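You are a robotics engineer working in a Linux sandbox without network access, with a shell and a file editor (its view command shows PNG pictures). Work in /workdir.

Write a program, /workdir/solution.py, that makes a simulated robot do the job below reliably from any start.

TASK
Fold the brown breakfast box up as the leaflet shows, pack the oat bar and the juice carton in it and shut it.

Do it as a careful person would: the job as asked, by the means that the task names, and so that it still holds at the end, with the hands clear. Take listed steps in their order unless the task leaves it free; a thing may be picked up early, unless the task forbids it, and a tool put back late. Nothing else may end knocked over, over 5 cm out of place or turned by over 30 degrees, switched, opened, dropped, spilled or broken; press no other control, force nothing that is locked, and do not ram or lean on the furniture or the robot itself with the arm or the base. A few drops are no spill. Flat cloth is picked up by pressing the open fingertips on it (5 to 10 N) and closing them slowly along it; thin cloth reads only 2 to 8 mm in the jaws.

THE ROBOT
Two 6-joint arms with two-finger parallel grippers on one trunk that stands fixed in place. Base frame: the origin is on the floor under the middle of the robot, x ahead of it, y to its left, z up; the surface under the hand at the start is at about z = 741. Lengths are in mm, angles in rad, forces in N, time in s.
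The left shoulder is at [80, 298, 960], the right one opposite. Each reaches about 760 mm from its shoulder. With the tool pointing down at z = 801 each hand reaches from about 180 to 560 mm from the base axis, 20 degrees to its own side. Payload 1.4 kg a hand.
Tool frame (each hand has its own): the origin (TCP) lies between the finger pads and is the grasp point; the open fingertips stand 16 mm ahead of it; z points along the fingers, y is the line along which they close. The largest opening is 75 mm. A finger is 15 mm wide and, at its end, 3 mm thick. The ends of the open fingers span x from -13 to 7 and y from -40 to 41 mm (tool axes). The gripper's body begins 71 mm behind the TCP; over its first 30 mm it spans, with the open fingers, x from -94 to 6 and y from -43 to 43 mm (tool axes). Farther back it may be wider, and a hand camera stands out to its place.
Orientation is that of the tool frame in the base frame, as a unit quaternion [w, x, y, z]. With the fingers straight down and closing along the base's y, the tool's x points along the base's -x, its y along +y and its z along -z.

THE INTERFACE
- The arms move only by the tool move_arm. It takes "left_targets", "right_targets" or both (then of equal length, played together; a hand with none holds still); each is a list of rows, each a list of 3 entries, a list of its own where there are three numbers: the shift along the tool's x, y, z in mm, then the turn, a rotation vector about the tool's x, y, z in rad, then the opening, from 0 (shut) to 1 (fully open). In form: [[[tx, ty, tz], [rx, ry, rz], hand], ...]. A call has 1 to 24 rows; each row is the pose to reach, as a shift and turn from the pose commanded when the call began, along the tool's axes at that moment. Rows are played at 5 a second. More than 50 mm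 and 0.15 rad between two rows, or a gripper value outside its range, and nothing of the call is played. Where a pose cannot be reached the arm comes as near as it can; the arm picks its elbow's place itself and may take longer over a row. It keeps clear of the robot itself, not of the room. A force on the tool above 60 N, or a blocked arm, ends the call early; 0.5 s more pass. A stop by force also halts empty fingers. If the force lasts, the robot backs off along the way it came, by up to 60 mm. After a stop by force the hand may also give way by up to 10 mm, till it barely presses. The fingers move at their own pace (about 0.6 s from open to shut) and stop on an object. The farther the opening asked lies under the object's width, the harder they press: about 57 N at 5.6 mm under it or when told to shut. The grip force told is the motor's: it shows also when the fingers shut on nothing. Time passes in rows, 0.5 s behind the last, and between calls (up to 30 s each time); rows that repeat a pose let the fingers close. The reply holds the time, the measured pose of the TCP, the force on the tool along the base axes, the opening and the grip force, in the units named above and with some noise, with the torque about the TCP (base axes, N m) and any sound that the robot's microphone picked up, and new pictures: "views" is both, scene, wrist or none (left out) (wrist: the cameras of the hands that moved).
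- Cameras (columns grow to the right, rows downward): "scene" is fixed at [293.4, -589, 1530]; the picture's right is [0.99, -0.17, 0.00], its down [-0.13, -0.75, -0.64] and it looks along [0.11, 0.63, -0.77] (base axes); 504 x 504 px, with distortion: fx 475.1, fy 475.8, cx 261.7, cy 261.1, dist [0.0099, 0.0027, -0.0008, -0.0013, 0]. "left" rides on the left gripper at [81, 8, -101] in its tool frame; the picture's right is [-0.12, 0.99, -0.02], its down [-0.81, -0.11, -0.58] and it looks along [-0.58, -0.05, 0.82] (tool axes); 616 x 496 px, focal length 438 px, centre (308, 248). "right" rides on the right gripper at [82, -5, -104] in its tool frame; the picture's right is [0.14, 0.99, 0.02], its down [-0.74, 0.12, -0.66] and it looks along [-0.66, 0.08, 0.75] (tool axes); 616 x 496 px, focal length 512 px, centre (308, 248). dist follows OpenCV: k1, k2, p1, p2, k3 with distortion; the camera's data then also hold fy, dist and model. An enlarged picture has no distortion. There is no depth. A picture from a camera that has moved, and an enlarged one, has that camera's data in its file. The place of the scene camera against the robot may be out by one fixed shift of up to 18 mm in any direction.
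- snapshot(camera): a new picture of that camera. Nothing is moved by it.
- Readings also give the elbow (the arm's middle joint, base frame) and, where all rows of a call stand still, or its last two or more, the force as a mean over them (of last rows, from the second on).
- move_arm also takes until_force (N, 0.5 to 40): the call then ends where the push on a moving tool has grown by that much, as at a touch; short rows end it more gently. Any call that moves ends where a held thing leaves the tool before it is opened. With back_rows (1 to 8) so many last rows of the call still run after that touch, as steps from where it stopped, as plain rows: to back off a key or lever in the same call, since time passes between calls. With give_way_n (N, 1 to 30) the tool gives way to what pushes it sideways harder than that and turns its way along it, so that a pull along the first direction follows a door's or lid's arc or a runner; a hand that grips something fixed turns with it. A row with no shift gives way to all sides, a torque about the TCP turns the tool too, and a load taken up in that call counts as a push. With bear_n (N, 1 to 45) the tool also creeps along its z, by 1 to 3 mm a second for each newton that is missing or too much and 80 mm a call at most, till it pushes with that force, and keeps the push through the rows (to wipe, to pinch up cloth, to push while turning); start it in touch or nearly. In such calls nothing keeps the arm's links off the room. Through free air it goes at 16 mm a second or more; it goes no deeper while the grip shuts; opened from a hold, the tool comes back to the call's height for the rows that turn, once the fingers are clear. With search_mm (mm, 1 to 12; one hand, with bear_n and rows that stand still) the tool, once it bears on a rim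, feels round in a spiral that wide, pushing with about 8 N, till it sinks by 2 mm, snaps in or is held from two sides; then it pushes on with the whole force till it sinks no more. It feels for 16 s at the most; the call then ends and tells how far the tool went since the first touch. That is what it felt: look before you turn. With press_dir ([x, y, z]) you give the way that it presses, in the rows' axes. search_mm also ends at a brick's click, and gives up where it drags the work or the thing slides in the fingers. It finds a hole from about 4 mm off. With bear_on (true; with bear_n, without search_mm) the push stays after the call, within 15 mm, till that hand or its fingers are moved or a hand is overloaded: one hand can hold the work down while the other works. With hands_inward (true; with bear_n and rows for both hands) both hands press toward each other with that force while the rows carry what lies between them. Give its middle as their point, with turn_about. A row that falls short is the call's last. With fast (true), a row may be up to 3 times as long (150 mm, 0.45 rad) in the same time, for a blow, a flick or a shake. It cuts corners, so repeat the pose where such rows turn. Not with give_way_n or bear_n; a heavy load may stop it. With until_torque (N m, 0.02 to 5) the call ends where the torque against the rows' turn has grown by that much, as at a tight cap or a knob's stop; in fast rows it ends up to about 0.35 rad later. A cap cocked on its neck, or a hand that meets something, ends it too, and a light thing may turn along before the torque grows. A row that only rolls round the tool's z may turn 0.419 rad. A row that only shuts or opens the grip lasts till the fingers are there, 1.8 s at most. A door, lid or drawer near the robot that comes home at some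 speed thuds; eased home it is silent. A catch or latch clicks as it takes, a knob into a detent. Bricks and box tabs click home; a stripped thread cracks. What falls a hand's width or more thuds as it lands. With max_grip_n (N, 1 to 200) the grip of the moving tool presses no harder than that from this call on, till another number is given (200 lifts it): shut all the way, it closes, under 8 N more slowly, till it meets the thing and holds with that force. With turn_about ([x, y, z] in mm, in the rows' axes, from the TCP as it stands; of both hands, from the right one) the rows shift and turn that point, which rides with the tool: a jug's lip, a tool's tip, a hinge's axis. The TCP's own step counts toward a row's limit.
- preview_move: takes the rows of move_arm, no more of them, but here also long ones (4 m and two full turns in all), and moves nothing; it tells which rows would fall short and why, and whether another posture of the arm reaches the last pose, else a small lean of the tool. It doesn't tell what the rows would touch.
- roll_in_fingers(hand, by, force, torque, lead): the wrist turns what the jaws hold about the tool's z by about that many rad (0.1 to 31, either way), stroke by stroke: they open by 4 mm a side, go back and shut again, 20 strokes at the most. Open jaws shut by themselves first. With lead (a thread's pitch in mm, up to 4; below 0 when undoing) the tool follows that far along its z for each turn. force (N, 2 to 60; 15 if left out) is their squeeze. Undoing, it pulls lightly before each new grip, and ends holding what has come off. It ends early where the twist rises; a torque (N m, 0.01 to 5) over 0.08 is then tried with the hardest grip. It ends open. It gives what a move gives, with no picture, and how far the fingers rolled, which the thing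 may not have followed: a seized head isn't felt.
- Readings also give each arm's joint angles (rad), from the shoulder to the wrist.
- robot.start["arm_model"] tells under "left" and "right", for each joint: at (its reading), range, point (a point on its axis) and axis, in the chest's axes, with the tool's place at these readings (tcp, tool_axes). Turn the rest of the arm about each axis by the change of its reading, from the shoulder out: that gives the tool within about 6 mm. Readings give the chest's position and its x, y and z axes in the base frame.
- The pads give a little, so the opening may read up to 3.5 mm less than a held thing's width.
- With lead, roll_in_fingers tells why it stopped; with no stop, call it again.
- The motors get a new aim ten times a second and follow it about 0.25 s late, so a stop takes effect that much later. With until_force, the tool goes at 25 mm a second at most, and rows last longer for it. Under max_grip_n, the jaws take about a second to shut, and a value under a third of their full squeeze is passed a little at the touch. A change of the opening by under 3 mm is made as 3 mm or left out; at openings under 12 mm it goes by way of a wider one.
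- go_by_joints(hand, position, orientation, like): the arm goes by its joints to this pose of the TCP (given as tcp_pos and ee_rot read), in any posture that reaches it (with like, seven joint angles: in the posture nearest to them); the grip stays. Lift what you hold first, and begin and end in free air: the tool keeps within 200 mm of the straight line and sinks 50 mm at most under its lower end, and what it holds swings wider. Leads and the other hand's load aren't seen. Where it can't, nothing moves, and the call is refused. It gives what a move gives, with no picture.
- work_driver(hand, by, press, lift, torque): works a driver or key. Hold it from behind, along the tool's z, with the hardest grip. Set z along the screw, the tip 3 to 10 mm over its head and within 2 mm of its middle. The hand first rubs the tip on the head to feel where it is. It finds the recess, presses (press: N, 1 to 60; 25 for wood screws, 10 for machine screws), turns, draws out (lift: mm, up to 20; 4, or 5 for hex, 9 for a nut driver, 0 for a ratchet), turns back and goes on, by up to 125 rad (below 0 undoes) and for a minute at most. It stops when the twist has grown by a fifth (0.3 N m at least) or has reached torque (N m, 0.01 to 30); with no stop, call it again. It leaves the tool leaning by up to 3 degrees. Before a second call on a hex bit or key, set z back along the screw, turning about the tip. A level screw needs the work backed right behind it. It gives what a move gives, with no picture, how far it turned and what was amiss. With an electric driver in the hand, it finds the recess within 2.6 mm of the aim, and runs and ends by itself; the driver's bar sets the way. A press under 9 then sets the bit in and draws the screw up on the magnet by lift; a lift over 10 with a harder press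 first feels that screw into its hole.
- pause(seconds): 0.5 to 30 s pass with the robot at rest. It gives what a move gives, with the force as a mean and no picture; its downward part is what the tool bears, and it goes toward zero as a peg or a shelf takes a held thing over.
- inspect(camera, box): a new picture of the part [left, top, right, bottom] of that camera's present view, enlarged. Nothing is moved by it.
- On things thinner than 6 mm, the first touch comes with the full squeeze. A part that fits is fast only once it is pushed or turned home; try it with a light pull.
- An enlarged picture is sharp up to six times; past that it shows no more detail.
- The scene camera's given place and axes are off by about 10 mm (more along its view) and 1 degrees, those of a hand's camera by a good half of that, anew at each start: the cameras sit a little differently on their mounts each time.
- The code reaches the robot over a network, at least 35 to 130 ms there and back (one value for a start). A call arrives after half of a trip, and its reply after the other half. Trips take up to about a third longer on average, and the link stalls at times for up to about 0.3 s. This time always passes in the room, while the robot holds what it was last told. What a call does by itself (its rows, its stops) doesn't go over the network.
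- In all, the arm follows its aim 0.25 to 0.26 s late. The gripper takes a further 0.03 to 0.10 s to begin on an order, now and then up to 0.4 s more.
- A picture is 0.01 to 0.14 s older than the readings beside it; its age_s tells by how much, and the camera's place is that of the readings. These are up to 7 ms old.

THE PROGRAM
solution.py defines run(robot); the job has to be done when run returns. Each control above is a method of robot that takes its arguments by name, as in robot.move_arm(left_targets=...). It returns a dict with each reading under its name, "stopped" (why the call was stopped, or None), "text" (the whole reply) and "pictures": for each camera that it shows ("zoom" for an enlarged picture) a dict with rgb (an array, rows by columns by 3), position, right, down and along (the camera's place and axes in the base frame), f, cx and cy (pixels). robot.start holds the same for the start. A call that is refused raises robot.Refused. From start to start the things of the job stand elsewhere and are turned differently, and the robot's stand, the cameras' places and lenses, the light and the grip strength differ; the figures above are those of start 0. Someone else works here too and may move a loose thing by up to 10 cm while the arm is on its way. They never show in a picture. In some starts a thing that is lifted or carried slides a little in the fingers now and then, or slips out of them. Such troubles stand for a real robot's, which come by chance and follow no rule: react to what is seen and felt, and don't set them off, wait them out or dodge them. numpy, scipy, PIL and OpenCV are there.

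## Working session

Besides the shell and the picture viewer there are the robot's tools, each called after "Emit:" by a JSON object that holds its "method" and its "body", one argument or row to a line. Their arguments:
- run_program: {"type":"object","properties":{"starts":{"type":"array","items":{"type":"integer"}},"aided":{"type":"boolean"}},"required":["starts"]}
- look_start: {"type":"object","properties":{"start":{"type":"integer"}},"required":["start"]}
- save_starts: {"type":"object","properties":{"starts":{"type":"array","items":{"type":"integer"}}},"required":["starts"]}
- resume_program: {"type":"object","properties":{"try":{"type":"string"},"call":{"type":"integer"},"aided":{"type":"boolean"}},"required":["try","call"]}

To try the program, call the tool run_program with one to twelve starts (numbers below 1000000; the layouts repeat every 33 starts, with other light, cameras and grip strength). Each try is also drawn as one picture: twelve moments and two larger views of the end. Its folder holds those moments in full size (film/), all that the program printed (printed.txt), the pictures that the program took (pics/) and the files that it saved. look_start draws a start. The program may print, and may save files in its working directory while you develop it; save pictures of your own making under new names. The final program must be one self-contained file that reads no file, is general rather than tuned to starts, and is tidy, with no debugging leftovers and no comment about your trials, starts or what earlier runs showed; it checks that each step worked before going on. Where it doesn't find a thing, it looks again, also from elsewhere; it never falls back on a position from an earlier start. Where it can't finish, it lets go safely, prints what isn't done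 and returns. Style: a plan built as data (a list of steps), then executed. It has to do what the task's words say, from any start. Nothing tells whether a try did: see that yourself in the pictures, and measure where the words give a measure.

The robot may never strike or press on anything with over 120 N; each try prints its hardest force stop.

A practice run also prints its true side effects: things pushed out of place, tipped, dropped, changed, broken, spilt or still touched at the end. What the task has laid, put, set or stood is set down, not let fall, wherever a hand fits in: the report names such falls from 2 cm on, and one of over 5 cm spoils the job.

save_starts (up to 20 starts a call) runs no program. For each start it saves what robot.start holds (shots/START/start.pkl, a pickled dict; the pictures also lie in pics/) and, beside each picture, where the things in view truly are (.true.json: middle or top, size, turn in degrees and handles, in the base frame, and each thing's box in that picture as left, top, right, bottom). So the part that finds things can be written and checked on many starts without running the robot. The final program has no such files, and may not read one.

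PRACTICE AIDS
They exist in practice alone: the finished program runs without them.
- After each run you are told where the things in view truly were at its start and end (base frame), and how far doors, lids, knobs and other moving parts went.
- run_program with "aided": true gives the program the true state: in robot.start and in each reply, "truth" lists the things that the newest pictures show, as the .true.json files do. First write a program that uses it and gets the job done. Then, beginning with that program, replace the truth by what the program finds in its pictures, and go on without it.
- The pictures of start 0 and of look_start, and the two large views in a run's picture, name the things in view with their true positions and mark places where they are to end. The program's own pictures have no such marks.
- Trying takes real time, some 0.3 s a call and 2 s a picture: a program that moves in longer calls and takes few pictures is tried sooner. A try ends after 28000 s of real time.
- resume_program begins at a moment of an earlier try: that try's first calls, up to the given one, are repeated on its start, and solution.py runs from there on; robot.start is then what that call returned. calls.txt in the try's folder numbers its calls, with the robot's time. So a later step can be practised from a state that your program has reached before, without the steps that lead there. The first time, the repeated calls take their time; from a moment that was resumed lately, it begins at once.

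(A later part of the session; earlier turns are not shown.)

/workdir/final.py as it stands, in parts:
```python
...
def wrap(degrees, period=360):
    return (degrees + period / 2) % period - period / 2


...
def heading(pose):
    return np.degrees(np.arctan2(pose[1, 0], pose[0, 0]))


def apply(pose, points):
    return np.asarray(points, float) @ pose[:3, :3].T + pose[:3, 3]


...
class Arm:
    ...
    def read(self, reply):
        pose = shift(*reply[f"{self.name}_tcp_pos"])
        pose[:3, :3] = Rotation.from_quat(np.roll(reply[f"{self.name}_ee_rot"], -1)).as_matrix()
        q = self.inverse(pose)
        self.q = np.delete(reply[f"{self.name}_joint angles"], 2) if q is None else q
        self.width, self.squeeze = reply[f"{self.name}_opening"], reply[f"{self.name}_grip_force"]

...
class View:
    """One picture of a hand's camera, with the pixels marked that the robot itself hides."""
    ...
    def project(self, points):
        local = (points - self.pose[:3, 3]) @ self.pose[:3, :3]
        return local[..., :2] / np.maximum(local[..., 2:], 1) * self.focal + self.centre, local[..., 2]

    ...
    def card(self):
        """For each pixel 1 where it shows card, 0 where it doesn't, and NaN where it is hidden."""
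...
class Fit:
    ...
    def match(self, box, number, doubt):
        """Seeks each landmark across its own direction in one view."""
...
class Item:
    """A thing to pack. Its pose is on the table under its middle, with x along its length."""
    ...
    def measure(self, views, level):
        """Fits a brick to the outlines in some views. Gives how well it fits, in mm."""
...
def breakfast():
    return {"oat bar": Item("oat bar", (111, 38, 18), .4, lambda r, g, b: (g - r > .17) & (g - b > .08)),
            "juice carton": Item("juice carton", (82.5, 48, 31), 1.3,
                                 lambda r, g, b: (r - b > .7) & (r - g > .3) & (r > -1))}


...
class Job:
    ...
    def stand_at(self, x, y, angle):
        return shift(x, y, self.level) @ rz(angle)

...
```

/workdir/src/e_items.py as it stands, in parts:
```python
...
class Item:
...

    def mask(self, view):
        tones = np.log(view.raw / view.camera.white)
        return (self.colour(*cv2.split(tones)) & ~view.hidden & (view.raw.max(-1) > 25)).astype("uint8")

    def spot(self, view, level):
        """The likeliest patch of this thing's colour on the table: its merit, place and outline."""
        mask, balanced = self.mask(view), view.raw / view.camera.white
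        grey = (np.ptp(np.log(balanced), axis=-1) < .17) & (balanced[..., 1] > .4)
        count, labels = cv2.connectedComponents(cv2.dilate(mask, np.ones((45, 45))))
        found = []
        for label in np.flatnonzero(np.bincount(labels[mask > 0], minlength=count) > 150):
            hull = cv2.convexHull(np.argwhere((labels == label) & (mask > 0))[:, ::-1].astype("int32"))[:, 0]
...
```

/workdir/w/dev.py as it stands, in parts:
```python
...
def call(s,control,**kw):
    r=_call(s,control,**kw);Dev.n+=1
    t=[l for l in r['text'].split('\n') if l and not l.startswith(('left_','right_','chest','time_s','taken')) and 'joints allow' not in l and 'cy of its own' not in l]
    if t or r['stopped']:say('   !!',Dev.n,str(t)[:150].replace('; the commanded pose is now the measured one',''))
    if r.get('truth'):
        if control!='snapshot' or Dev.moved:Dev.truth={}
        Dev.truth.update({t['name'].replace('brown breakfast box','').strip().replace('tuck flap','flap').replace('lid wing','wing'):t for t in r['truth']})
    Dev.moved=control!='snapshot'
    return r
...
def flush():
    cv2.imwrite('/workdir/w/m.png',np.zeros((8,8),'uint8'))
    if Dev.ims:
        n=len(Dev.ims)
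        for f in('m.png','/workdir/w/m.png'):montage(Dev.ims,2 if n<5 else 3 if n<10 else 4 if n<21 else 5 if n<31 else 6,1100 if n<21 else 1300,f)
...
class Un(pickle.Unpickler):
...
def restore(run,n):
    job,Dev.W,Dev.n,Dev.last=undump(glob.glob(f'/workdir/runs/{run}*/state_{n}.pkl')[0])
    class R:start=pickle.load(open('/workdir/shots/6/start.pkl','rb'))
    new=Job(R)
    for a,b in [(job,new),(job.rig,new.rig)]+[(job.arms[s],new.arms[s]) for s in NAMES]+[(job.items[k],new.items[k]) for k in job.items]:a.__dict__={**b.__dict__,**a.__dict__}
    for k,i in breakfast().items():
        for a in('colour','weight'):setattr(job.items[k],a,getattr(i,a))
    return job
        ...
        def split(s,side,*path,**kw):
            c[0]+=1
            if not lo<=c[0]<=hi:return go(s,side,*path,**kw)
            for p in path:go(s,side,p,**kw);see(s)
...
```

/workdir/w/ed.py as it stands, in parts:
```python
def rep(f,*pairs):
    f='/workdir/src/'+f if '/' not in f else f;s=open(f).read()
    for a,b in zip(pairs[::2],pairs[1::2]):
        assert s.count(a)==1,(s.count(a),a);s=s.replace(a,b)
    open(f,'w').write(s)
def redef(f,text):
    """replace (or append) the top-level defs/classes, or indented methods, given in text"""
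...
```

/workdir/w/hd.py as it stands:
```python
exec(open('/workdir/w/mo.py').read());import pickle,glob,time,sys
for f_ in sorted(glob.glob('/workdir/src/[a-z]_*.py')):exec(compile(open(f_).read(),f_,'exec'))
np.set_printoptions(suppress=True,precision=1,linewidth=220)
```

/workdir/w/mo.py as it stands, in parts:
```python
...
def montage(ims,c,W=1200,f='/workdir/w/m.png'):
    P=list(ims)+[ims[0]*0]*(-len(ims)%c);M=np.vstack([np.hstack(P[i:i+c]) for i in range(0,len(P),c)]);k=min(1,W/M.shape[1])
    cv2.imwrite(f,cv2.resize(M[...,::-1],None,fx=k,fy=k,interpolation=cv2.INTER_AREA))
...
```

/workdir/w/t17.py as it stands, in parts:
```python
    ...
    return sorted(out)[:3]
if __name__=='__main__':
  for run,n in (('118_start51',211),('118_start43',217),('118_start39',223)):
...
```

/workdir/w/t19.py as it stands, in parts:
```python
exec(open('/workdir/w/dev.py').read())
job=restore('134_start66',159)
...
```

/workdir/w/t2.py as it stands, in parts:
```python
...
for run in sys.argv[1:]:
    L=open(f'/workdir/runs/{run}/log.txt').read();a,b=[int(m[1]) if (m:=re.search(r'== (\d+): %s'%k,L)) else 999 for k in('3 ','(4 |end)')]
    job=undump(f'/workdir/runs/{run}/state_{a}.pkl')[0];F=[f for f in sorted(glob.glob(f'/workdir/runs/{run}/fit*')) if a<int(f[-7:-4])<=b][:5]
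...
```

Emit:
{"method": "resume_program", "body": {
  "try": "140_start75",
  "call": 101
}}

```text
start 75: the program ran to its end; ended at 278 s after 16 calls; force stops 0; side effects: togo juice broken; togo juice is still touched; picture: runs/148_start75/film.png
truly, at the start (base frame, mm): brown breakfast box middle [447.0, 127.0, 738.0], turned -131.0 degrees; oat bar middle [456.0, 507.0, 745.0], turned -110.0 degrees; brown breakfast box inside top [450.0, 124.0, 739.0], turned -131.0 degrees; juice carton middle [432.0, -228.0, 752.0], turned -33.0 degrees; brown breakfast box right inner wall middle [302.0, -36.0, 738.0], turned to 0.0 degrees (shut 90.0, open 0.0); brown breakfast box right wall top middle [327.0, -8.0, 738.0], turned to 0.0 degrees (shut 90.0, open 0.0); brown breakfast box right outer wall middle [352.0, 20.0, 738.0], turned to 0.0 degrees (shut 90.0, open 0.0); brown breakfast box right front ear middle [283.0, 92.0, 738.0], turned to -0.0 degrees (shut 90.0, open 0.0); brown breakfast box right back ear middle [432.0, -40.0, 738.0], turned to 0.0 degrees (shut 90.0, open 0.0); brown breakfast box front wall middle [371.0, 194.0, 738.0], turned to 0.0 degrees (shut 90.0, open 0.0); brown breakfast box right lid wing middle [516.0, -99.0, 738.0], turned to 0.0 degrees (shut 90.0, open 0.0); brown breakfast box back wall middle [523.0, 60.0, 738.0], turned to -0.0 degrees (shut 90.0, open 0.0); brown breakfast box lid middle [597.0, -6.0, 738.0], turned to 0.0 degrees (shut 90.0, open 0.0); brown breakfast box left front ear middle [461.0, 294.0, 738.0], turned to -0.0 degrees (shut 90.0, open 0.0); brown breakfast box left outer wall middle [541.0, 234.0, 738.0], turned to 0.0 degrees (shut 90.0, open 0.0)
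truly, at the end (base frame, mm): brown breakfast box middle [447.0, 127.0, 738.0], turned -131.0 degrees; oat bar middle [394.0, 362.0, 745.0], turned -169.0 degrees; brown breakfast box inside top [450.0, 124.0, 739.0], turned -131.0 degrees; juice carton middle [432.0, -228.0, 752.0], turned -33.0 degrees; brown breakfast box right lid wing middle [516.0, -99.0, 738.0], turned to 0.0 degrees (shut 90.0, open 0.0); brown breakfast box left front ear middle [461.0, 294.0, 738.0], turned to -0.0 degrees (shut 90.0, open 0.0); brown breakfast box front wall middle [371.0, 194.0, 738.0], turned to 0.0 degrees (shut 90.0, open 0.0); brown breakfast box right inner wall middle [302.0, -36.0, 738.0], turned to 0.0 degrees (shut 90.0, open 0.0); brown breakfast box right wall top middle [327.0, -8.0, 738.0], turned to 0.0 degrees (shut 90.0, open 0.0); brown breakfast box left outer wall middle [541.0, 234.0, 738.0], turned to 0.0 degrees (shut 90.0, open 0.0); brown breakfast box right outer wall middle [352.0, 20.0, 738.0], turned to 0.0 degrees (shut 90.0, open 0.0); brown breakfast box left wall top middle [567.0, 263.0, 738.0], turned to 0.0 degrees (shut 90.0, open 0.0); brown breakfast box lid middle [597.0, -6.0, 738.0], turned to 0.0 degrees (shut 90.0, open 0.0); brown breakfast box left inner wall middle [591.0, 291.0, 738.0], turned to 0.0 degrees (shut 90.0, open 0.0); brown breakfast box tuck flap middle [669.0, -69.0, 738.0], turned to -0.0 degrees (shut 90.0, open 0.0); brown breakfast box back wall middle [523.0, 60.0, 738.0], turned to -0.0 degrees (shut 90.0, open 0.0)
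truly, parts that move: brown breakfast box right inner wall turns from 90 (shut) to 0 (open) degrees: 0 at the start, 0 to 0 on the way, 0 at the end; brown breakfast box right wall top turns from 90 (shut) to 0 (open) degrees: 0 at the start, 0 to 0 on the way, 0 at the end; brown breakfast box right outer wall turns from 90 (shut) to 0 (open) degrees: 0 at the start, 0 to 0 on the way, 0 at the end; brown breakfast box right front ear turns from 90 (shut) to 0 (open) degrees: -0 at the start, -0 to -0 on the way, -0 at the end; brown breakfast box right back ear turns from 90 (shut) to 0 (open) degrees: 0 at the start, 0 to 0 on the way, 0 at the end; brown breakfast box front wall turns from 90 (shut) to 0 (open) degrees: 0 at the start, 0 to 0 on the way, 0 at the end; brown breakfast box right lid wing turns from 90 (shut) to 0 (open) degrees: 0 at the start, 0 to 0 on the way, 0 at the end; brown breakfast box back wall turns from 90 (shut) to 0 (open) degrees: -0 at the start, -0 to -0 on the way, -0 at the end
lean 15.0 z 16.8 [76.6 44.6 30.3]
8 4 -2.5 44.8 4.4|44.6 4.9|45.0 2.3|40.7 18.2CRACK
done 30s
```

```bash
cd /workdir; cat > solution.py <<'E'
def run(robot):
    def mv(o,n=1,**k):
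        r=robot.move_arm(right_targets=[[[0,0,0],[0,0,0],o/75]]*n,**k)
        return r['time_s'],r['right_opening'],r['right_grip_force'],'CRACK' if 'crack' in r['text'] else ''
    mv(60,1,max_grip_n=4);o=[]
    for i in range(30):
        w=45.6-i*.08
        mv(w+9,2);b=mv(w+3.2,2);a=mv(w,3);o.append(f"{w:.1f}: {a[0]-b[0]:.1f}s {a[1]} {a[2]}{a[3]}{b[3]}")
        if a[3] or b[3]:break
    print('|'.join(o))
E
```

```text
(no output)
```

Emit:
{"method": "resume_program", "body": {
  "try": "140_start75",
  "call": 111
}}

```text
start 75: the program ran to its end; ended at 375 s after 91 calls; force stops 0; side effects: togo juice is still touched; picture: runs/149_start75/film.png
truly, at the start (base frame, mm): brown breakfast box middle [447.0, 127.0, 738.0], turned -131.0 degrees; oat bar middle [456.0, 507.0, 745.0], turned -110.0 degrees; brown breakfast box inside top [450.0, 124.0, 739.0], turned -131.0 degrees; juice carton middle [432.0, -228.0, 752.0], turned -33.0 degrees; brown breakfast box right inner wall middle [302.0, -36.0, 738.0], turned to 0.0 degrees (shut 90.0, open 0.0); brown breakfast box right wall top middle [327.0, -8.0, 738.0], turned to 0.0 degrees (shut 90.0, open 0.0); brown breakfast box right outer wall middle [352.0, 20.0, 738.0], turned to 0.0 degrees (shut 90.0, open 0.0); brown breakfast box right front ear middle [283.0, 92.0, 738.0], turned to -0.0 degrees (shut 90.0, open 0.0); brown breakfast box right back ear middle [432.0, -40.0, 738.0], turned to 0.0 degrees (shut 90.0, open 0.0); brown breakfast box front wall middle [371.0, 194.0, 738.0], turned to 0.0 degrees (shut 90.0, open 0.0); brown breakfast box right lid wing middle [516.0, -99.0, 738.0], turned to 0.0 degrees (shut 90.0, open 0.0); brown breakfast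 box back wall middle [523.0, 60.0, 738.0], turned to -0.0 degrees (shut 90.0, open 0.0); brown breakfast box lid middle [597.0, -6.0, 738.0], turned to 0.0 degrees (shut 90.0, open 0.0); brown breakfast box left front ear middle [461.0, 294.0, 738.0], turned to -0.0 degrees (shut 90.0, open 0.0); brown breakfast box left outer wall middle [541.0, 234.0, 738.0], turned to 0.0 degrees (shut 90.0, open 0.0)
truly, at the end (base frame, mm): brown breakfast box middle [447.0, 127.0, 738.0], turned -131.0 degrees; oat bar middle [394.0, 362.0, 745.0], turned -169.0 degrees; brown breakfast box inside top [450.0, 124.0, 739.0], turned -131.0 degrees; juice carton middle [432.0, -228.0, 752.0], turned -33.0 degrees; brown breakfast box right lid wing middle [516.0, -99.0, 738.0], turned to 0.0 degrees (shut 90.0, open 0.0); brown breakfast box left front ear middle [461.0, 294.0, 738.0], turned to -0.0 degrees (shut 90.0, open 0.0); brown breakfast box front wall middle [371.0, 194.0, 738.0], turned to 0.0 degrees (shut 90.0, open 0.0); brown breakfast box right inner wall middle [302.0, -36.0, 738.0], turned to 0.0 degrees (shut 90.0, open 0.0); brown breakfast box right wall top middle [327.0, -8.0, 738.0], turned to 0.0 degrees (shut 90.0, open 0.0); brown breakfast box left outer wall middle [541.0, 234.0, 738.0], turned to 0.0 degrees (shut 90.0, open 0.0); brown breakfast box right outer wall middle [352.0, 20.0, 738.0], turned to 0.0 degrees (shut 90.0, open 0.0); brown breakfast box left wall top middle [567.0, 263.0, 738.0], turned to 0.0 degrees (shut 90.0, open 0.0); brown breakfast box lid middle [597.0, -6.0, 738.0], turned to 0.0 degrees (shut 90.0, open 0.0); brown breakfast box left inner wall middle [591.0, 291.0, 738.0], turned to 0.0 degrees (shut 90.0, open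 0.0); brown breakfast box tuck flap middle [669.0, -69.0, 738.0], turned to -0.0 degrees (shut 90.0, open 0.0); brown breakfast box back wall middle [523.0, 60.0, 738.0], turned to -0.0 degrees (shut 90.0, open 0.0)
truly, parts that move: brown breakfast box right inner wall turns from 90 (shut) to 0 (open) degrees: 0 at the start, 0 to 0 on the way, 0 at the end; brown breakfast box right wall top turns from 90 (shut) to 0 (open) degrees: 0 at the start, 0 to 0 on the way, 0 at the end; brown breakfast box right outer wall turns from 90 (shut) to 0 (open) degrees: 0 at the start, 0 to 0 on the way, 0 at the end; brown breakfast box right front ear turns from 90 (shut) to 0 (open) degrees: -0 at the start, -0 to -0 on the way, -0 at the end; brown breakfast box right back ear turns from 90 (shut) to 0 (open) degrees: 0 at the start, 0 to 0 on the way, 0 at the end; brown breakfast box front wall turns from 90 (shut) to 0 (open) degrees: 0 at the start, 0 to 0 on the way, 0 at the end; brown breakfast box right lid wing turns from 90 (shut) to 0 (open) degrees: 0 at the start, 0 to 0 on the way, 0 at the end; brown breakfast box back wall turns from 90 (shut) to 0 (open) degrees: -0 at the start, -0 to -0 on the way, -0 at the end
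45.6: 1.2s 45.2 2.2|45.5: 1.2s 45.0 3.7|45.4: 1.2s 45.2 1.7|45.4: 1.2s 45.8 1.1|45.3: 1.2s 44.6 5.4|45.2: 1.3s 44.6 5.7|45.1: 1.2s 45.0 2.9|45.0: 1.2s 44.8 3.7|45.0: 1.3s 44.6 4.6|44.9: 1.3s 45.2 2.5|44.8: 1.2s 44.5 6.9|44.7: 1.2s 45.0 3.5|44.6: 1.6s 44.8 4.3|44.6: 1.2s 45.2 2.8|44.5: 1.2s 44.8 3.5|44.4: 1.2s 44.6 4.6|44.3: 1.2s 45.2 2.3|44.2: 1.2s 44.5 7.3|44.2: 1.2s 44.5 5.6|44.1: 1.2s 44.5 5.8|44.0: 1.3s 44.6 5.8|43.9: 1.2s 44.6 5.9|43.8: 1.2s 44.6 5.5|43.8: 1.9s 44.3 3.2|43.7: 1.3s 44.1 4.4|43.6: 1.3s 44.5 2.6|43.5: 1.2s 43.5 6.6|43.4: 1.2s 43.7 6.4|43.4: 1.2s 43.9 5.3|43.3: 1.2s 43.9 5.5
```

```bash
cd /workdir; python - <<'E'
import re,glob,numpy as np
D={'juice':[],'oat':[]}
for f in sorted(glob.glob('/workdir/runs/1[34][40]_*/log.txt')):
    if '140_start75' in f:continue
    L=re.sub(r'\[ +','[',re.sub(' +',' ',open(f).read())).split('\n');k=-9
    for i,l in enumerate(L):
        m=re.match(r' i \d+ (\w+) \w+ \S+ \[.*?\] \S+ \[(.*?)\]',l)
        if m:last=m[1];W=float(m[2].split()[1]);k=i
        m=re.match(r'(\d+) . \[.*?\] e\[(.*?)\] f\[.*?\] w(\S+) g(\S+)',l)
        if m and i==k+2:D[last].append((W,float(m[3])+float(m[4])/5-W))
for k,v in D.items():
    v=np.array(v);print(k,len(v),np.sort(v[:,1]).round(1))
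E
RUN=140_start81 w/lg '== .*: 19 ' | head -40; RUN=140_start85 w/lg '== .*: 19 ' 'RETRY' | tail -6
```

```text
juice 53 [-1.6 -1.4 -0.1  0.4  0.4  0.6  0.6  0.6  0.8  0.8  0.8  0.9  1.   1.
  1.1  1.1  1.2  1.2  1.2  1.3  1.3  1.4  1.4  1.5  1.5  1.7  1.7  1.7
  1.8  1.8  1.9  1.9  2.   2.   2.1  2.1  2.1  2.1  2.2  2.2  2.3  2.4
  2.5  2.5  2.6  2.6  2.6  3.   3.1  3.2  5.4 15.3 16.8]
oat 54 [0.6 0.7 1.5 1.5 1.6 1.9 2.  2.  2.  2.  2.  2.1 2.1 2.2 2.2 2.2 2.2 2.2
 2.3 2.3 2.3 2.3 2.3 2.4 2.4 2.4 2.4 2.4 2.4 2.4 2.4 2.4 2.5 2.6 2.6 2.6
 2.6 2.6 2.6 2.6 2.6 2.6 2.6 2.7 2.7 2.7 2.7 2.8 2.8 2.8 2.8 2.9 3.  3.1]
140_start81
== 361: 19 pack the juice carton
363 l [-105 -5 35] e[-5.2 -0.6 -2.4] f[0.5 -0.3 1.4] w29.6
364 l [-105 -5 35] e[-0.4 0.7 -2. ] f[-0.2 -0.7 1.8] w8.7
365 r [104 -8 34] e[0.3 -0.6 -0.7] f[-0.1 2. -2.1] w29.6
366 r [439 -211 854] e[1.7 -0.7 1.3] f[0.4 0.4 -1. ] w29.6
369 l [-105 -5 35] e[0.1 -1.4 -1.5] f[0. 0.5 -0.1] w21.7
371 l [-105 -5 35] e[-0.1 0.9 0.9] f[-0.1 0.5 -0.9] w8.8
372 l [-105 -5 35] e[0. 1. 1.1] f[-0.1 0.3 -2.8] w8.8
 # 376 0.85/506 moved [1. -4.2 0.1] -0.4 ERR [1.2 0.3 0.1] -0.2
 i 380 juice carton 1.7 [571.2 -334.8] -4 [80.8 30.4 49.7] ERR [-7.9 4.7 8.3] 1 true size [47.0, 81.0, 33.0]
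RETRY 382 the juice carton was not taken ['pack:55']
383 r [338 277 76] e[0.7 -1.4 -1.9] f[0.2 -0.4 1.3] w68.0
384 r [530 -332 883] e[2.5 -0.1 2.9] f[0.3 -0. -1.3] w68.0
385 l [-105 -1 37] e[0.4 0.1 -0.1] f[-0. -0.1 -0.9] w8.7
387 l [-106 -2 35] e[0.1 0.4 0.7] f[-0.2 0.6 -1.1] w21.7
388 l [-106 -2 35] e[-0.3 0.3 0.7] f[-0.1 0.6 -1.1] w8.7
389 l [-106 -2 35] e[-0. 0.4 0.8] f[-0. 0.2 -2.4] w8.7
 # 393 0.89/671 moved [0.2 -0.7 -0.2] -0.1 ERR [1.5 -0.4 -0. ] -0.2
395 l [-105 -5 35] e[-0.4 0.3 0.5] f[0.1 0.1 -0.1] w21.7
396 l [-105 -5 35] e[-0.4 0.3 0.5] f[0.1 0.1 -0.1] w8.7
397 l [-105 -5 35] e[-0.3 0.4 0.8] f[0.1 -0.2 -1.8] w8.7
 # 401 0.88/501 moved [0.8 -4.5 0.3] -0.4 ERR [1.5 -0.2 0.3] -0.2
 i 405 juice carton 1.8 [573.8 -336.3] -4 [83.1 31.2 48.5] ERR [-5.3 3.3 7.8] 1 true size [47.0, 81.0, 33.0]
408 r [-4 0 36] e[-1.6 -0.2 -1.1] f[-0.6 -0. 1.4] w55.0
411 r [333 295 34] e[4.3 -8.8 -7.7] f[0.2 -0.5 3.6] w46.9 g5.6
412 r [333 295 34] e[4.3 -8.8 -7.7] f[0.2 -0.5 3.6] w54.9
413 r [554 -335 827] e[1.8 -0.9 4.9] f[0.1 0.1 -0.9] w54.9
RETRY 413 the juice carton was not taken ['pack:55']
414 r [339 283 81] e[2.2 -5.3 -2.5] f[-0. 0.1 1.2] w68.9
415 r [535 -334 888] e[2.9 -0.4 3.1] f[0.5 0. -1.8] w68.9
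416 l [-106 0 36] e[-0.3 0.3 0.1] f[0. -0.2 -0.9] w8.7
418 l [-106 -1 35] e[0.5 -2.7 -1.5] f[-0. 0.3 0.1] w21.7
421 l [-106 -1 35] e[0.5 1.4 1.2] f[-0.1 -0.1 -0.2] w8.7
422 l [-106 -1 35] e[0.7 1.3 1.3] f[-0.1 -0.3 -1.8] w8.7
 # 426 0.88/662 moved [0.6 -0.2 -0.2] -0.1 ERR [1.2 -0.3 0.1] -0.1
428 l [-105 -5 35] e[0.7 1.1 1.1] f[-0.2 -0. -0.3] w21.7
431 l [-105 -5 35] e[0. -0.7 0.8] f[-0. 0.3 -0.4] w8.7
432 l [-105 -5 35] e[0.2 -0.6 1.1] f[-0. 0.4 -2.7] w8.7
 # 436 0.89/505 moved [0.9 -4.9 0.3] -0.4 ERR [1.4 -0.2 0.3] -0.0
364 l [-105 -5 35] e[1.2 -2.1 -3.3] f[-0.1 -0.7 1.7] w21.6
367 l [-105 -5 35] e[-0.1 0.9 2.1] f[-0. 0.6 -1.3] w8.9
368 l [-105 -5 35] e[-0.2 1.1 2.3] f[-0.1 0.9 -3.7] w8.9
 # 372 0.80/490 moved [-0.2 -2.4 0.5] -0.3 ERR [1.2 -0.1 0.5] -0.1 row=93(90)
 i 376 juice carton 0.5 [580.2 -332.7] -3 [79.3 46.1 30.9] ERR [0.5 0.8 -1. ] 0 true size [47.0, 81.0, 32.0]
RETRY 378 the juice carton was not taken ['pack:55']
```

```bash
cd /workdir; sed -n 1,95p src/d_see.py; cat > w/t21.py <<'E'
exec(open('/workdir/w/dev.py').read())
import sys
def pic(run,n):
    C=[l.split() for l in open(f'/workdir/runs/{run}/calls.txt') if l[0].isdigit()]
    S=[int(c[0]) for c in C if c[3] in('snapshot','inspect')]
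    F=[f for f in sorted(glob.glob(f'/workdir/runs/{run}/pics/*.png')) if '/000_' not in f]
    return F[S.index(n)]
if __name__=='__main__':
  out=[]
  for a in sys.argv[1:]:
    run,ns=a.split(':');job=restore(run,'last')
    for n in map(int,ns.split(',')):
        f=pic(run,n);raw=cv2.imread(f)[...,::-1];cam=job.cameras[1 if 'right' in f else -1]
        T=np.log((cv2.GaussianBlur(raw,(0,0),1)+.5)/cam.white);m=job.items['juice carton'].colour(*cv2.split(T))
        im=raw.copy();cv2.drawContours(im,cv2.findContours(m.astype('uint8'),1,1)[0],-1,(0,0,255),1);out.append(im[::-1,::-1].copy());print(n,cam.white)
  montage(out,3,1400,'/workdir/w/m.png')
E
python w/t21.py 140_start81:378,380,382 140_start85:374,376,378
```

```text
# ------------------------------------------------------------------------------------ seeing

CARD_WARMTH = .42  # log(red / blue) of the card against the grey table
# Cross-sections of a finger and of the gripper's body: z, least x, thickness.
FINGER_SECTIONS = [(17, -6, 3.5), (-1, -10, 7), (-21, -23, 14), (-51, -66, 26), (-71, -94, 28)]


def camera_pose(picture):
    pose = shift(*picture["position"])
    pose[:3, :3] = Rotation.from_matrix(np.transpose([picture[k] for k in ("right", "down", "along")])).as_matrix()
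    return pose


def sample(image, pixels):
    pixels = pixels.astype("f")
    return cv2.remap(image, pixels[..., 0], pixels[..., 1], cv2.INTER_LINEAR, borderValue=np.nan)


class Camera:
    """A hand's camera: its place on the tool, and the colour that it gives to grey things."""

    def __init__(self, arm, picture):
        self.arm, self.white = arm, np.ones(3, "f")
        self.on_tool = inv(arm.tool(arm.q)) @ camera_pose(picture)

    def pose(self, view):
        arm = self.arm
        return arm.base @ arm.tool(arm.true_joints(view.q, view.motion, view.wrench)) @ self.on_tool @ arm.mount

    def tip_to_see(self, point, orientation, distance):
        """The fingertips' pose that shows a point just above the fingers."""
        camera = orientation @ inv(TIP) @ self.on_tool
        return shift(*(point - apply(camera, unit(np.array([0, -.2, 1])) * distance))) @ orientation

    def learn_white(self, views):
        """Takes the table's colour for grey, or the fingers' where the table is burnt out."""
        table = np.vstack([view.raw[::4, ::4][~view.hidden[::4, ::4]] for view in views])
        warmth = np.log(table[:, 0] / table[:, 2])
        table = table[abs(warmth - np.percentile(warmth, 20)) < .08]
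        if np.mean(table.max(1) > 250) > .8:
            table = np.vstack([view.raw[view.hidden][::16] for view in views])
        self.white = np.median(table[table.max(1) <= 250], 0)


class View:
    """One picture of a hand's camera, with the pixels marked that the robot itself hides."""

    def __init__(self, camera, picture, other):
        arm = camera.arm
        q = arm.inverse(camera_pose(picture) @ inv(camera.on_tool))
        self.camera, self.q = camera, arm.q if q is None else q
        self.command, self.motion, self.wrench = arm.command, arm.motion, arm.wrench
        self.pose = camera.pose(self)
        self.focal, self.centre = picture["f"], np.array([picture["cx"], picture["cy"]]) - .5
        self.raw = cv2.GaussianBlur(picture["rgb"].astype("f"), (0, 0), .7) + 1
        hidden = np.zeros(self.raw.shape[:2], "uint8")
        tool = self.pose @ inv(camera.on_tool @ arm.mount)
        hulls = [list(itertools.product((-94, 12), (-60, 60), (-68, -85)))]
        for jaw, pair in itertools.product((1, -1), zip(FINGER_SECTIONS, FINGER_SECTIONS[1:])):
            hulls.append([(x, jaw * (arm.width / 2 + y), z) for z, back, thick in pair
                          for x in (back, 7) for y in (-1, thick)])
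        for hull in hulls:
            pixels = self.project(apply(tool, hull))[0].clip(-5000, 5000)
            cv2.fillConvexPoly(hidden, cv2.convexHull(pixels.astype("int32")), 1)
        for pixel, depth, radius in zip(*self.project(other.balls(other.q, other.width)), BALLS[:, 4]):
            if depth > radius and abs(pixel).max() < 2000:
                cv2.circle(hidden, pixel.astype(int), int(1.15 * radius * self.focal / depth), 1, -1)
        self.hidden = cv2.dilate(hidden, np.ones((13, 13))) > 0

    def moved(self, change):
        view = copy.copy(self)
        view.pose = self.pose @ change
        return view

    def project(self, points):
        local = (points - self.pose[:3, 3]) @ self.pose[:3, :3]
        return local[..., :2] / np.maximum(local[..., 2:], 1) * self.focal + self.centre, local[..., 2]

    def rays(self, pixels):
        return np.c_[(pixels - self.centre) / self.focal, np.ones(len(pixels))] @ self.pose[:3, :3].T

    def on_level(self, pixels, height):
        rays = self.rays(pixels)
        return self.pose[:3, 3] + rays * ((height - self.pose[2, 3]) / np.minimum(rays[:, 2:], -.01))

    def card(self):
        """For each pixel 1 where it shows card, 0 where it doesn't, and NaN where it is hidden."""
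        red, green, blue = cv2.split(self.raw / self.camera.white)
        warmth = np.log(red / blue)
        card = (warmth / CARD_WARMTH - .5) * 1.6 + .5
        burnt = (self.raw[..., 0] > 251) * np.minimum((253 - self.raw[..., 2]) / 16, warmth / .07)
        card = np.maximum(card, burnt).clip(0, 1) * (red > .95 * green).astype("f")
        card[self.hidden | (self.raw.max(-1) < 14)] = np.nan
378 [193.4 189.4 175.9]
380 [193.4 189.4 175.9]
382 [193.4 189.4 175.9]
374 [148.7 130.7 130.8]
376 [148.7 130.7 130.8]
378 [148.7 130.7 130.8]
```

View /workdir/w/m.png

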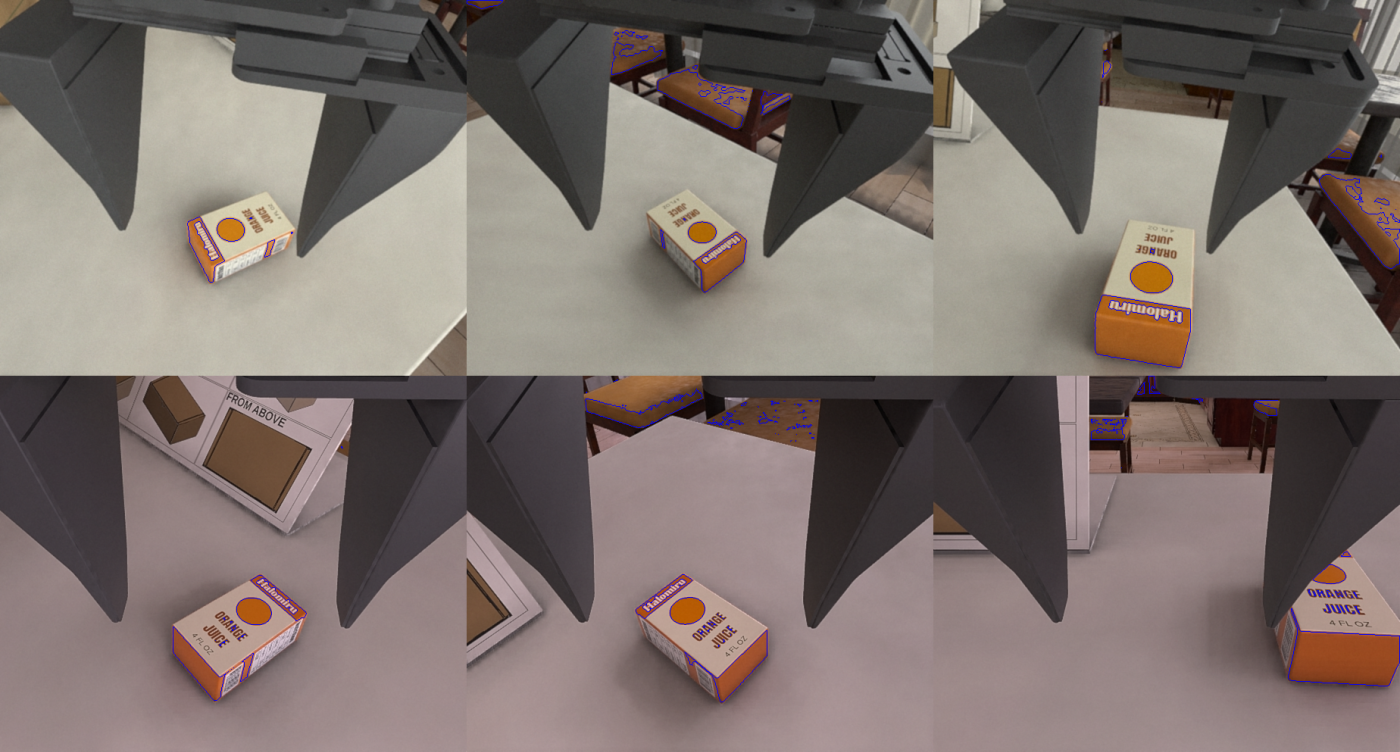

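```bash
cd /workdir; cat runs/140_start81/pics/008_right.json | head -c 600; echo; cat > w/t22.py <<'E'
# builds a data set of item views with true poses
exec(open('/workdir/w/dev.py').read())
import json
def load(run):
    C=[l.split() for l in open(f'/workdir/runs/{run}/calls.txt') if l[0].isdigit()]
    S=[int(c[0]) for c in C if c[3] in('snapshot','inspect')]
    F=sorted([f for f in glob.glob(f'/workdir/runs/{run}/pics/*.png') if '/000_' not in f],key=lambda f:int(f.split('/')[-1].split('_')[0]))
    job=restore(run,'last');out=[]
    class Other:
        q=width=0
        def balls(s,*a):return np.full((len(BALLS),3),(-9000,0,9000.))
    def view(i):
        p=json.load(open(F[i][:-3]+'json'));p['rgb']=cv2.imread(F[i])[...,::-1];cam=job.cameras[1 if 'right' in F[i] else -1]
        cam.arm.width=75;cam.arm.motion=np.zeros(6);cam.arm.wrench=np.zeros(6)
        return View(cam,p,Other())
    for l in re.sub(r'\[ +','[',re.sub(' +',' ',open(f'/workdir/runs/{run}/log.txt').read())).split('\n'):
        m=re.match(r' i (\d+) (\w+ \w+) (\S+) \[(.*?)\] (\S+) \[(.*?)\] ERR \[(.*?)\] (\S+) true size \[(.*?)\]',l)
        if not m or float(m[3])>8:continue
        A=lambda s:np.array(s.replace(',',' ').split(),float);i=S.index(int(m[1]));size=A(m[9]);size[:2]=np.sort(size[:2])[::-1]
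        if i>=len(F):continue
        out.append((int(m[1]),m[2],[view(i-1),view(i)],job.stand_at(*(A(m[4])-A(m[7])[:2]),float(m[5])-float(m[8])),size,job.level))
    return out
RUNS=[f.split('/')[3] for f in sorted(glob.glob('/workdir/runs/1[34][40]_*/log.txt')) if '140_start75' not in f and '130_' not in f]
if __name__=='__main__':
  for run in RUNS:
    R=[]
    for n,name,views,pose,size,level in load(run):
        if name[0]!='j':continue
        for v in views:
            T=np.log(v.raw/v.camera.white)
            def area(P):return cv2.fillConvexPoly(np.zeros(v.hidden.shape,'uint8'),cv2.convexHull(v.project(apply(pose,P))[0].astype('int32')),1)>0
            top=area((Item.CORNERS*(.8,.8,0)+(0,0,1))*size)&~v.hidden;t=T[top];t=t[t[:,2]>np.percentile(t[:,2],55)]
            ring=area(Item.CORNERS*(size+(50,50,5)))&~area(Item.CORNERS*(size+(10,10,4)))&~v.hidden;r=T[ring]
            c=T[(v.card()>.9)&(T[...,0]-T[...,2]<.55)]
            R.append([np.median(t[:,0]-t[:,2]),np.median(t[:,1]-t[:,2]),np.median(t[:,1]),*np.percentile(r[:,0]-r[:,2],(50,95)),*np.percentile(r[:,1]-r[:,2],(50,95)),np.median(r[:,1]),np.percentile(c[:,1],90) if len(c)>5000 else np.nan])
    R=np.array(R);print(run[:3],run[9:],int(v.camera.white.max()),' '.join(f'{np.nanmin(c):.2f}/{np.nanmax(c):.2f}'.replace('0.','.') for c in R.T))
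E
python w/t22.py 2>&1 | grep -v -i warn | tail -30
```

```text
134 38 189 .12/.12 .09/.09 -.08/.05 .00/.01 .03/.08 .00/.01 .02/.05 -.18/-.06 -.44/-.36
134 44 209 -.04/.11 -.01/.08 .16/.22 .00/.02 .04/.22 .00/.01 .02/.08 .06/.17 -.07/.18
134 45 166 .10/.11 .07/.08 .18/.32 .01/.02 .03/.07 .00/.01 .02/.03 -.14/.01 -.43/-.21
134 46 172 .11/.12 .09/.10 -.02/.08 .01/.01 .02/.07 .00/.01 .02/.04 -.10/.00 -.56/-.33
134 47 153 .11/.13 .10/.11 .22/.32 .00/.01 .04/.08 .00/.00 .02/.04 -.03/.09 -.30/-.24
134 48 173 .06/.09 .09/.11 .24/.43 .01/.02 .06/.42 -.00/.00 .01/.27 -.15/.05 -.27/.41
134 50 170 .12/.12 .10/.11 .13/.26 -.00/.01 .03/.07 -.00/-.00 .01/.02 -.11/.00 -.38/-.31
134 52 171 .12/.12 .10/.11 .14/.28 .00/.01 .04/.07 -.00/.00 .01/.01 -.12/.02 -.40/.04
134 66 173 .09/.11 .08/.09 -.05/.07 .00/.02 .03/.06 .00/.01 .02/.02 -.15/-.02 -.49/-.34
134 67 134 .08/.09 .05/.05 .14/.28 .01/.06 .09/.34 .01/.03 .05/.17 -.18/.02 -.50/-.23
134 72 206 .05/.07 .07/.08 .08/.19 .01/.03 .05/.10 .00/.01 .02/.04 -.09/.03 -.45/-.12
134 73 158 .14/.15 .12/.12 .11/.26 .01/.02 .04/.08 .00/.01 .02/.03 -.17/.02 -.31/-.26
140 68 175 .11/.11 .09/.09 .20/.34 .01/.02 .03/.08 .00/.01 .02/.04 -.08/.03 -.35/.15
140 69 193 .12/.13 .11/.11 -.07/.04 .00/.01 .04/.50 -.00/.00 .01/.28 -.19/-.02 -.61/-.51
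140 70 185 .10/.11 .08/.09 -.10/.08 .00/.01 .04/.36 -.00/.00 .01/.20 -.11/.09 -.68/-.30
140 71 179 .12/.13 .09/.10 -.11/.12 .00/.03 .06/.17 .00/.01 .02/.05 -.24/.02 -.64/-.22
140 74 142 .11/.11 .09/.10 .08/.25 .00/.01 .04/.07 .00/.00 .01/.03 -.22/-.03 -.32/-.21
140 76 208 .11/.12 .09/.10 .07/.18 .00/.01 .03/.04 .00/.00 .02/.02 -.04/.05 -.41/.18
140 77 223 .05/.09 .06/.08 .02/.15 .00/.02 .05/.11 .00/.01 .02/.05 -.17/-.05 -.46/.13
140 81 193 .09/.11 .07/.09 -.05/.11 .01/.04 .05/.38 .00/.01 .02/.22 -.26/-.06 -.57/-.27
140 82 165 .13/.14 .10/.11 .06/.22 -.00/.01 .02/.04 -.00/-.00 .01/.01 -.20/-.03 -.39/-.32
140 84 199 .09/.10 .08/.09 -.03/.18 .01/.02 .04/.13 -.00/.01 .01/.03 -.14/.07 -.39/.04
140 85 148 .09/.10 .07/.08 .16/.26 .01/.01 .03/.08 -.00/-.00 .01/.03 -.05/.05 -.47/-.17cat: runs/140_start81/pics/008_right.json: No such file or directory
```

```bash
cd /workdir; cp -r src bak/s11; cat w/ed.py; nproc; cat > w/t23.py <<'E'
import sys;__name__='x'
exec(open('/workdir/w/t22.py').read())
run=sys.argv[1]
for n,name,views,pose,size,level in load(run):
    it=breakfast()[name];e=it.measure(views,level);D=inv(pose)@it.pose
    print(run,n,name[0],round(e,2),*D[:2,3].round(1),round(wrap(heading(D),180),1),*(it.size-size).round(1))
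E
cat > w/t23.sh <<'E'
cd /workdir; ls runs | grep -E '^(134|140)_' | grep -v 140_start75 | OMP_NUM_THREADS=1 xargs -P 8 -n1 python w/t23.py > /tmp/items.txt
python - <<'F'
import numpy as np
np.set_printoptions(precision=1,suppress=True)
L=[l.split() for l in open('/tmp/items.txt')]
for k in 'jo':
    S=[l for l in L if l[2]==k];A=np.array([l[3:] for l in S],float)
    print(k,len(A),'med',np.median(A,0),'sd',A.std(0),'max',abs(A).max(0))
    for l,a in zip(S,A):
        if a[0]>1.5 or abs(a[1])>5 or abs(a[2])>2.8 or abs(a[3])>3 or abs(a[5])>4:print('  ',*l)
F
E
time bash w/t23.sh
```

```text
def rep(f,*pairs):
    f='/workdir/src/'+f if '/' not in f else f;s=open(f).read()
    for a,b in zip(pairs[::2],pairs[1::2]):
        assert s.count(a)==1,(s.count(a),a);s=s.replace(a,b)
    open(f,'w').write(s)
def redef(f,text):
    """replace (or append) the top-level defs/classes, or indented methods, given in text"""
    import re
    f='/workdir/src/'+f if '/' not in f else f;s=open(f).read();text=text.strip('\n');ind=re.match(' *',text).group()
    for part in re.split(r'\n\n+(?=%s(?:def|class) )'%ind,text):
        head=re.match(r' *(def|class) \w+',part).group();m=list(re.finditer(r'^%s\b.*\n(?:\n*%s .*\n)*'%(head,ind),s,re.M));assert len(m)<2,head
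        if m:s=s[:m[0].start()]+part.rstrip('\n')+'\n'+s[m[0].end():]
        else:s+=('\n' if ind else '\n\n')+part.rstrip('\n')+'\n'
    open(f,'w').write(s)
2
j 103 med [ 1.   0.3 -0.2  0.  -0.9 -0.7 -0.7] sd [0.4 1.6 2.4 2.7 2.  2.6 2.7] max [ 2.   5.2 12.6 21.9 10.7 20.2 17.5]
   134_start45 106 j 1.92 -2.9 8.6 21.9 5.2 2.8 1.4
   134_start45 122 j 1.68 1.3 0.0 0.1 0.1 -0.2 1.2
   134_start45 151 j 1.72 0.4 2.9 3.3 0.8 0.3 1.3
   134_start45 385 j 1.75 -0.1 2.7 3.4 0.8 0.3 1.3
   134_start50 149 j 1.64 -2.2 -0.5 -1.3 -5.1 -2.8 -1.6
   134_start44 163 j 1.99 2.4 -9.0 -7.8 10.7 5.6 1.7
   134_start66 106 j 1.53 -2.2 -0.3 0.5 -3.7 -2.5 0.5
   134_start66 159 j 1.58 -3.3 -0.6 -3.3 -3.6 -2.4 0.2
   134_start66 430 j 1.55 -3.8 -1.0 -3.3 -3.8 -2.5 0.2
   134_start72 105 j 1.24 0.2 12.6 2.3 -3.3 -20.2 16.0
   134_start73 141 j 1.41 0.5 2.9 -0.3 1.3 0.6 -0.9
   140_start77 124 j 1.61 0.0 3.8 4.0 -0.8 -1.1 -0.4
   140_start77 178 j 1.6 1.2 0.5 1.0 0.1 -0.5 -0.7
   140_start77 406 j 1.59 0.9 0.3 0.5 -0.1 -0.7 -0.6
   140_start81 121 j 1.8 5.2 -5.3 -2.6 4.2 -15.0 17.5
   140_start81 151 j 1.7 -1.2 3.3 3.0 -1.6 -0.8 -1.0
   140_start81 380 j 1.78 -4.7 6.2 6.4 -1.9 -1.0 -0.9
   140_start81 405 j 1.69 -1.1 3.2 3.2 -1.8 -0.9 -1.1
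   140_start81 440 j 1.57 1.0 3.9 3.2 2.5 1.6 -0.9
   140_start84 154 j 1.64 -4.7 -2.7 1.8 1.7 0.7 -0.7
o 103 med [ 0.7 -0.3  0.5  0.  -2.4 -1.1 -0.4] sd [0.2 1.7 1.5 0.6 1.4 0.6 0.8] max [1.4 8.3 7.6 2.2 4.4 2.1 1.4]
   134_start48 88 o 1.05 -1.4 5.7 0.2 -0.1 -0.4 0.4
   134_start72 373 o 0.5 5.5 -1.4 0.4 -1.3 -0.8 0.1
   140_start76 101 o 0.71 -5.9 -0.7 -0.1 -1.7 -1.3 1.2
   140_start76 146 o 0.81 -8.3 0.6 -0.3 0.2 -0.6 1.1
   140_start76 331 o 0.82 -7.5 0.8 -0.3 -0.1 -0.7 1.0
   140_start81 87 o 1.4 -0.5 7.6 0.8 4.0 1.0 0.7
real	0m31.796s
user	0m56.538s
sys	0m5.202s
```

```bash
cd /workdir; python - <<'E'
exec(open('w/ed.py').read())
redef('e_items.py','''
    def mask(self, view):
        """The pixels of this thing's colour, and those of the cream labels that adjoin them."""
        red, green, blue = cv2.split(np.log(view.raw / view.camera.white))
        shown = ~view.hidden & (view.raw.max(-1) > 25)
        coloured = self.colour(red, green, blue) & shown
        cream = (cv2.blur(green - blue, (5, 5)) > .05) & (red - blue < .25) & (green > -.25) & shown
        cream = cv2.morphologyEx(cream.astype("uint8"), cv2.MORPH_OPEN, np.ones((6, 6)))
        _, patches = cv2.connectedComponents(cv2.dilate(cream, np.ones((7, 7))))
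        return cream & np.isin(patches, patches[coloured]) | coloured
''')
rep('e_items.py','np.ones((6, 6))','np.ones((5, 5))')
E
bash w/t23.sh
```

```text
j 103 med [ 0.7  0.5 -0.1  0.  -0.5 -0.6 -0.5] sd [0.2 1.4 1.9 0.8 1.4 2.5 2.7] max [ 1.6  4.8 12.5  4.4  6.3 20.2 18.2]
   134_start44 408 j 1.08 -1.2 1.5 4.4 0.1 -0.6 -0.4
   134_start72 105 j 0.95 0.3 12.5 1.5 -3.4 -20.2 16.4
   140_start81 121 j 1.65 3.0 -7.3 1.2 6.3 -14.2 18.2
   140_start81 380 j 1.27 3.4 3.5 1.7 4.0 2.5 -0.5
   140_start81 440 j 1.24 2.7 3.3 2.3 4.1 2.5 -0.5
   140_start84 154 j 1.58 -4.8 -2.7 1.8 1.6 0.7 -0.7
o 103 med [ 0.7 -0.3  0.5  0.  -2.4 -1.1 -0.4] sd [0.2 1.7 1.5 0.6 1.4 0.6 0.8] max [1.4 8.3 7.6 2.2 4.4 2.1 1.4]
   134_start48 88 o 1.08 -1.7 5.8 0.1 0.3 -0.2 0.4
   134_start72 373 o 0.5 5.5 -1.4 0.4 -1.3 -0.8 0.1
   140_start76 101 o 0.71 -5.9 -0.7 -0.1 -1.7 -1.3 1.2
   140_start76 146 o 0.81 -8.3 0.6 -0.3 0.2 -0.6 1.1
   140_start76 331 o 0.82 -7.5 0.8 -0.3 -0.1 -0.7 1.0
   140_start81 87 o 1.4 -0.5 7.6 0.8 4.0 1.0 0.7
```

```bash
cd /workdir; cat > w/t24.py <<'E'
import sys;__name__='x'
exec(open('/workdir/w/t22.py').read())
out=[]
for a in sys.argv[1:]:
    run,ns=a.split(':')
    for n,name,views,pose,size,level in load(run):
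        if str(n) not in ns.split(','):continue
        it=breakfast()[name];e=it.measure(views,level)
        for v in views:
            im=v.raw.clip(0,255).astype('uint8');cv2.drawContours(im,cv2.findContours(it.mask(v),1,1)[0],-1,(0,0,255),1)
            cv2.polylines(im,[cv2.convexHull(v.project(apply(it.pose,it.CORNERS*it.size))[0].astype('int32'))],1,(255,0,255),1)
            u,w=v.project(pose[:3,3])[0].clip(130,(486,366)).astype(int);out.append(im[w-130:w+130,u-130:u+130][::-1,::-1].copy())
out+=[0*out[0]]*(-len(out)%4)
cv2.imwrite('/workdir/w/m.png',np.vstack([np.hstack(out[i:i+4]) for i in range(0,len(out),4)])[...,::-1])
E
python w/t24.py 134_start72:105 140_start81:87,121,380 140_start84:154 140_start76:146
```

```text
(no output)
```

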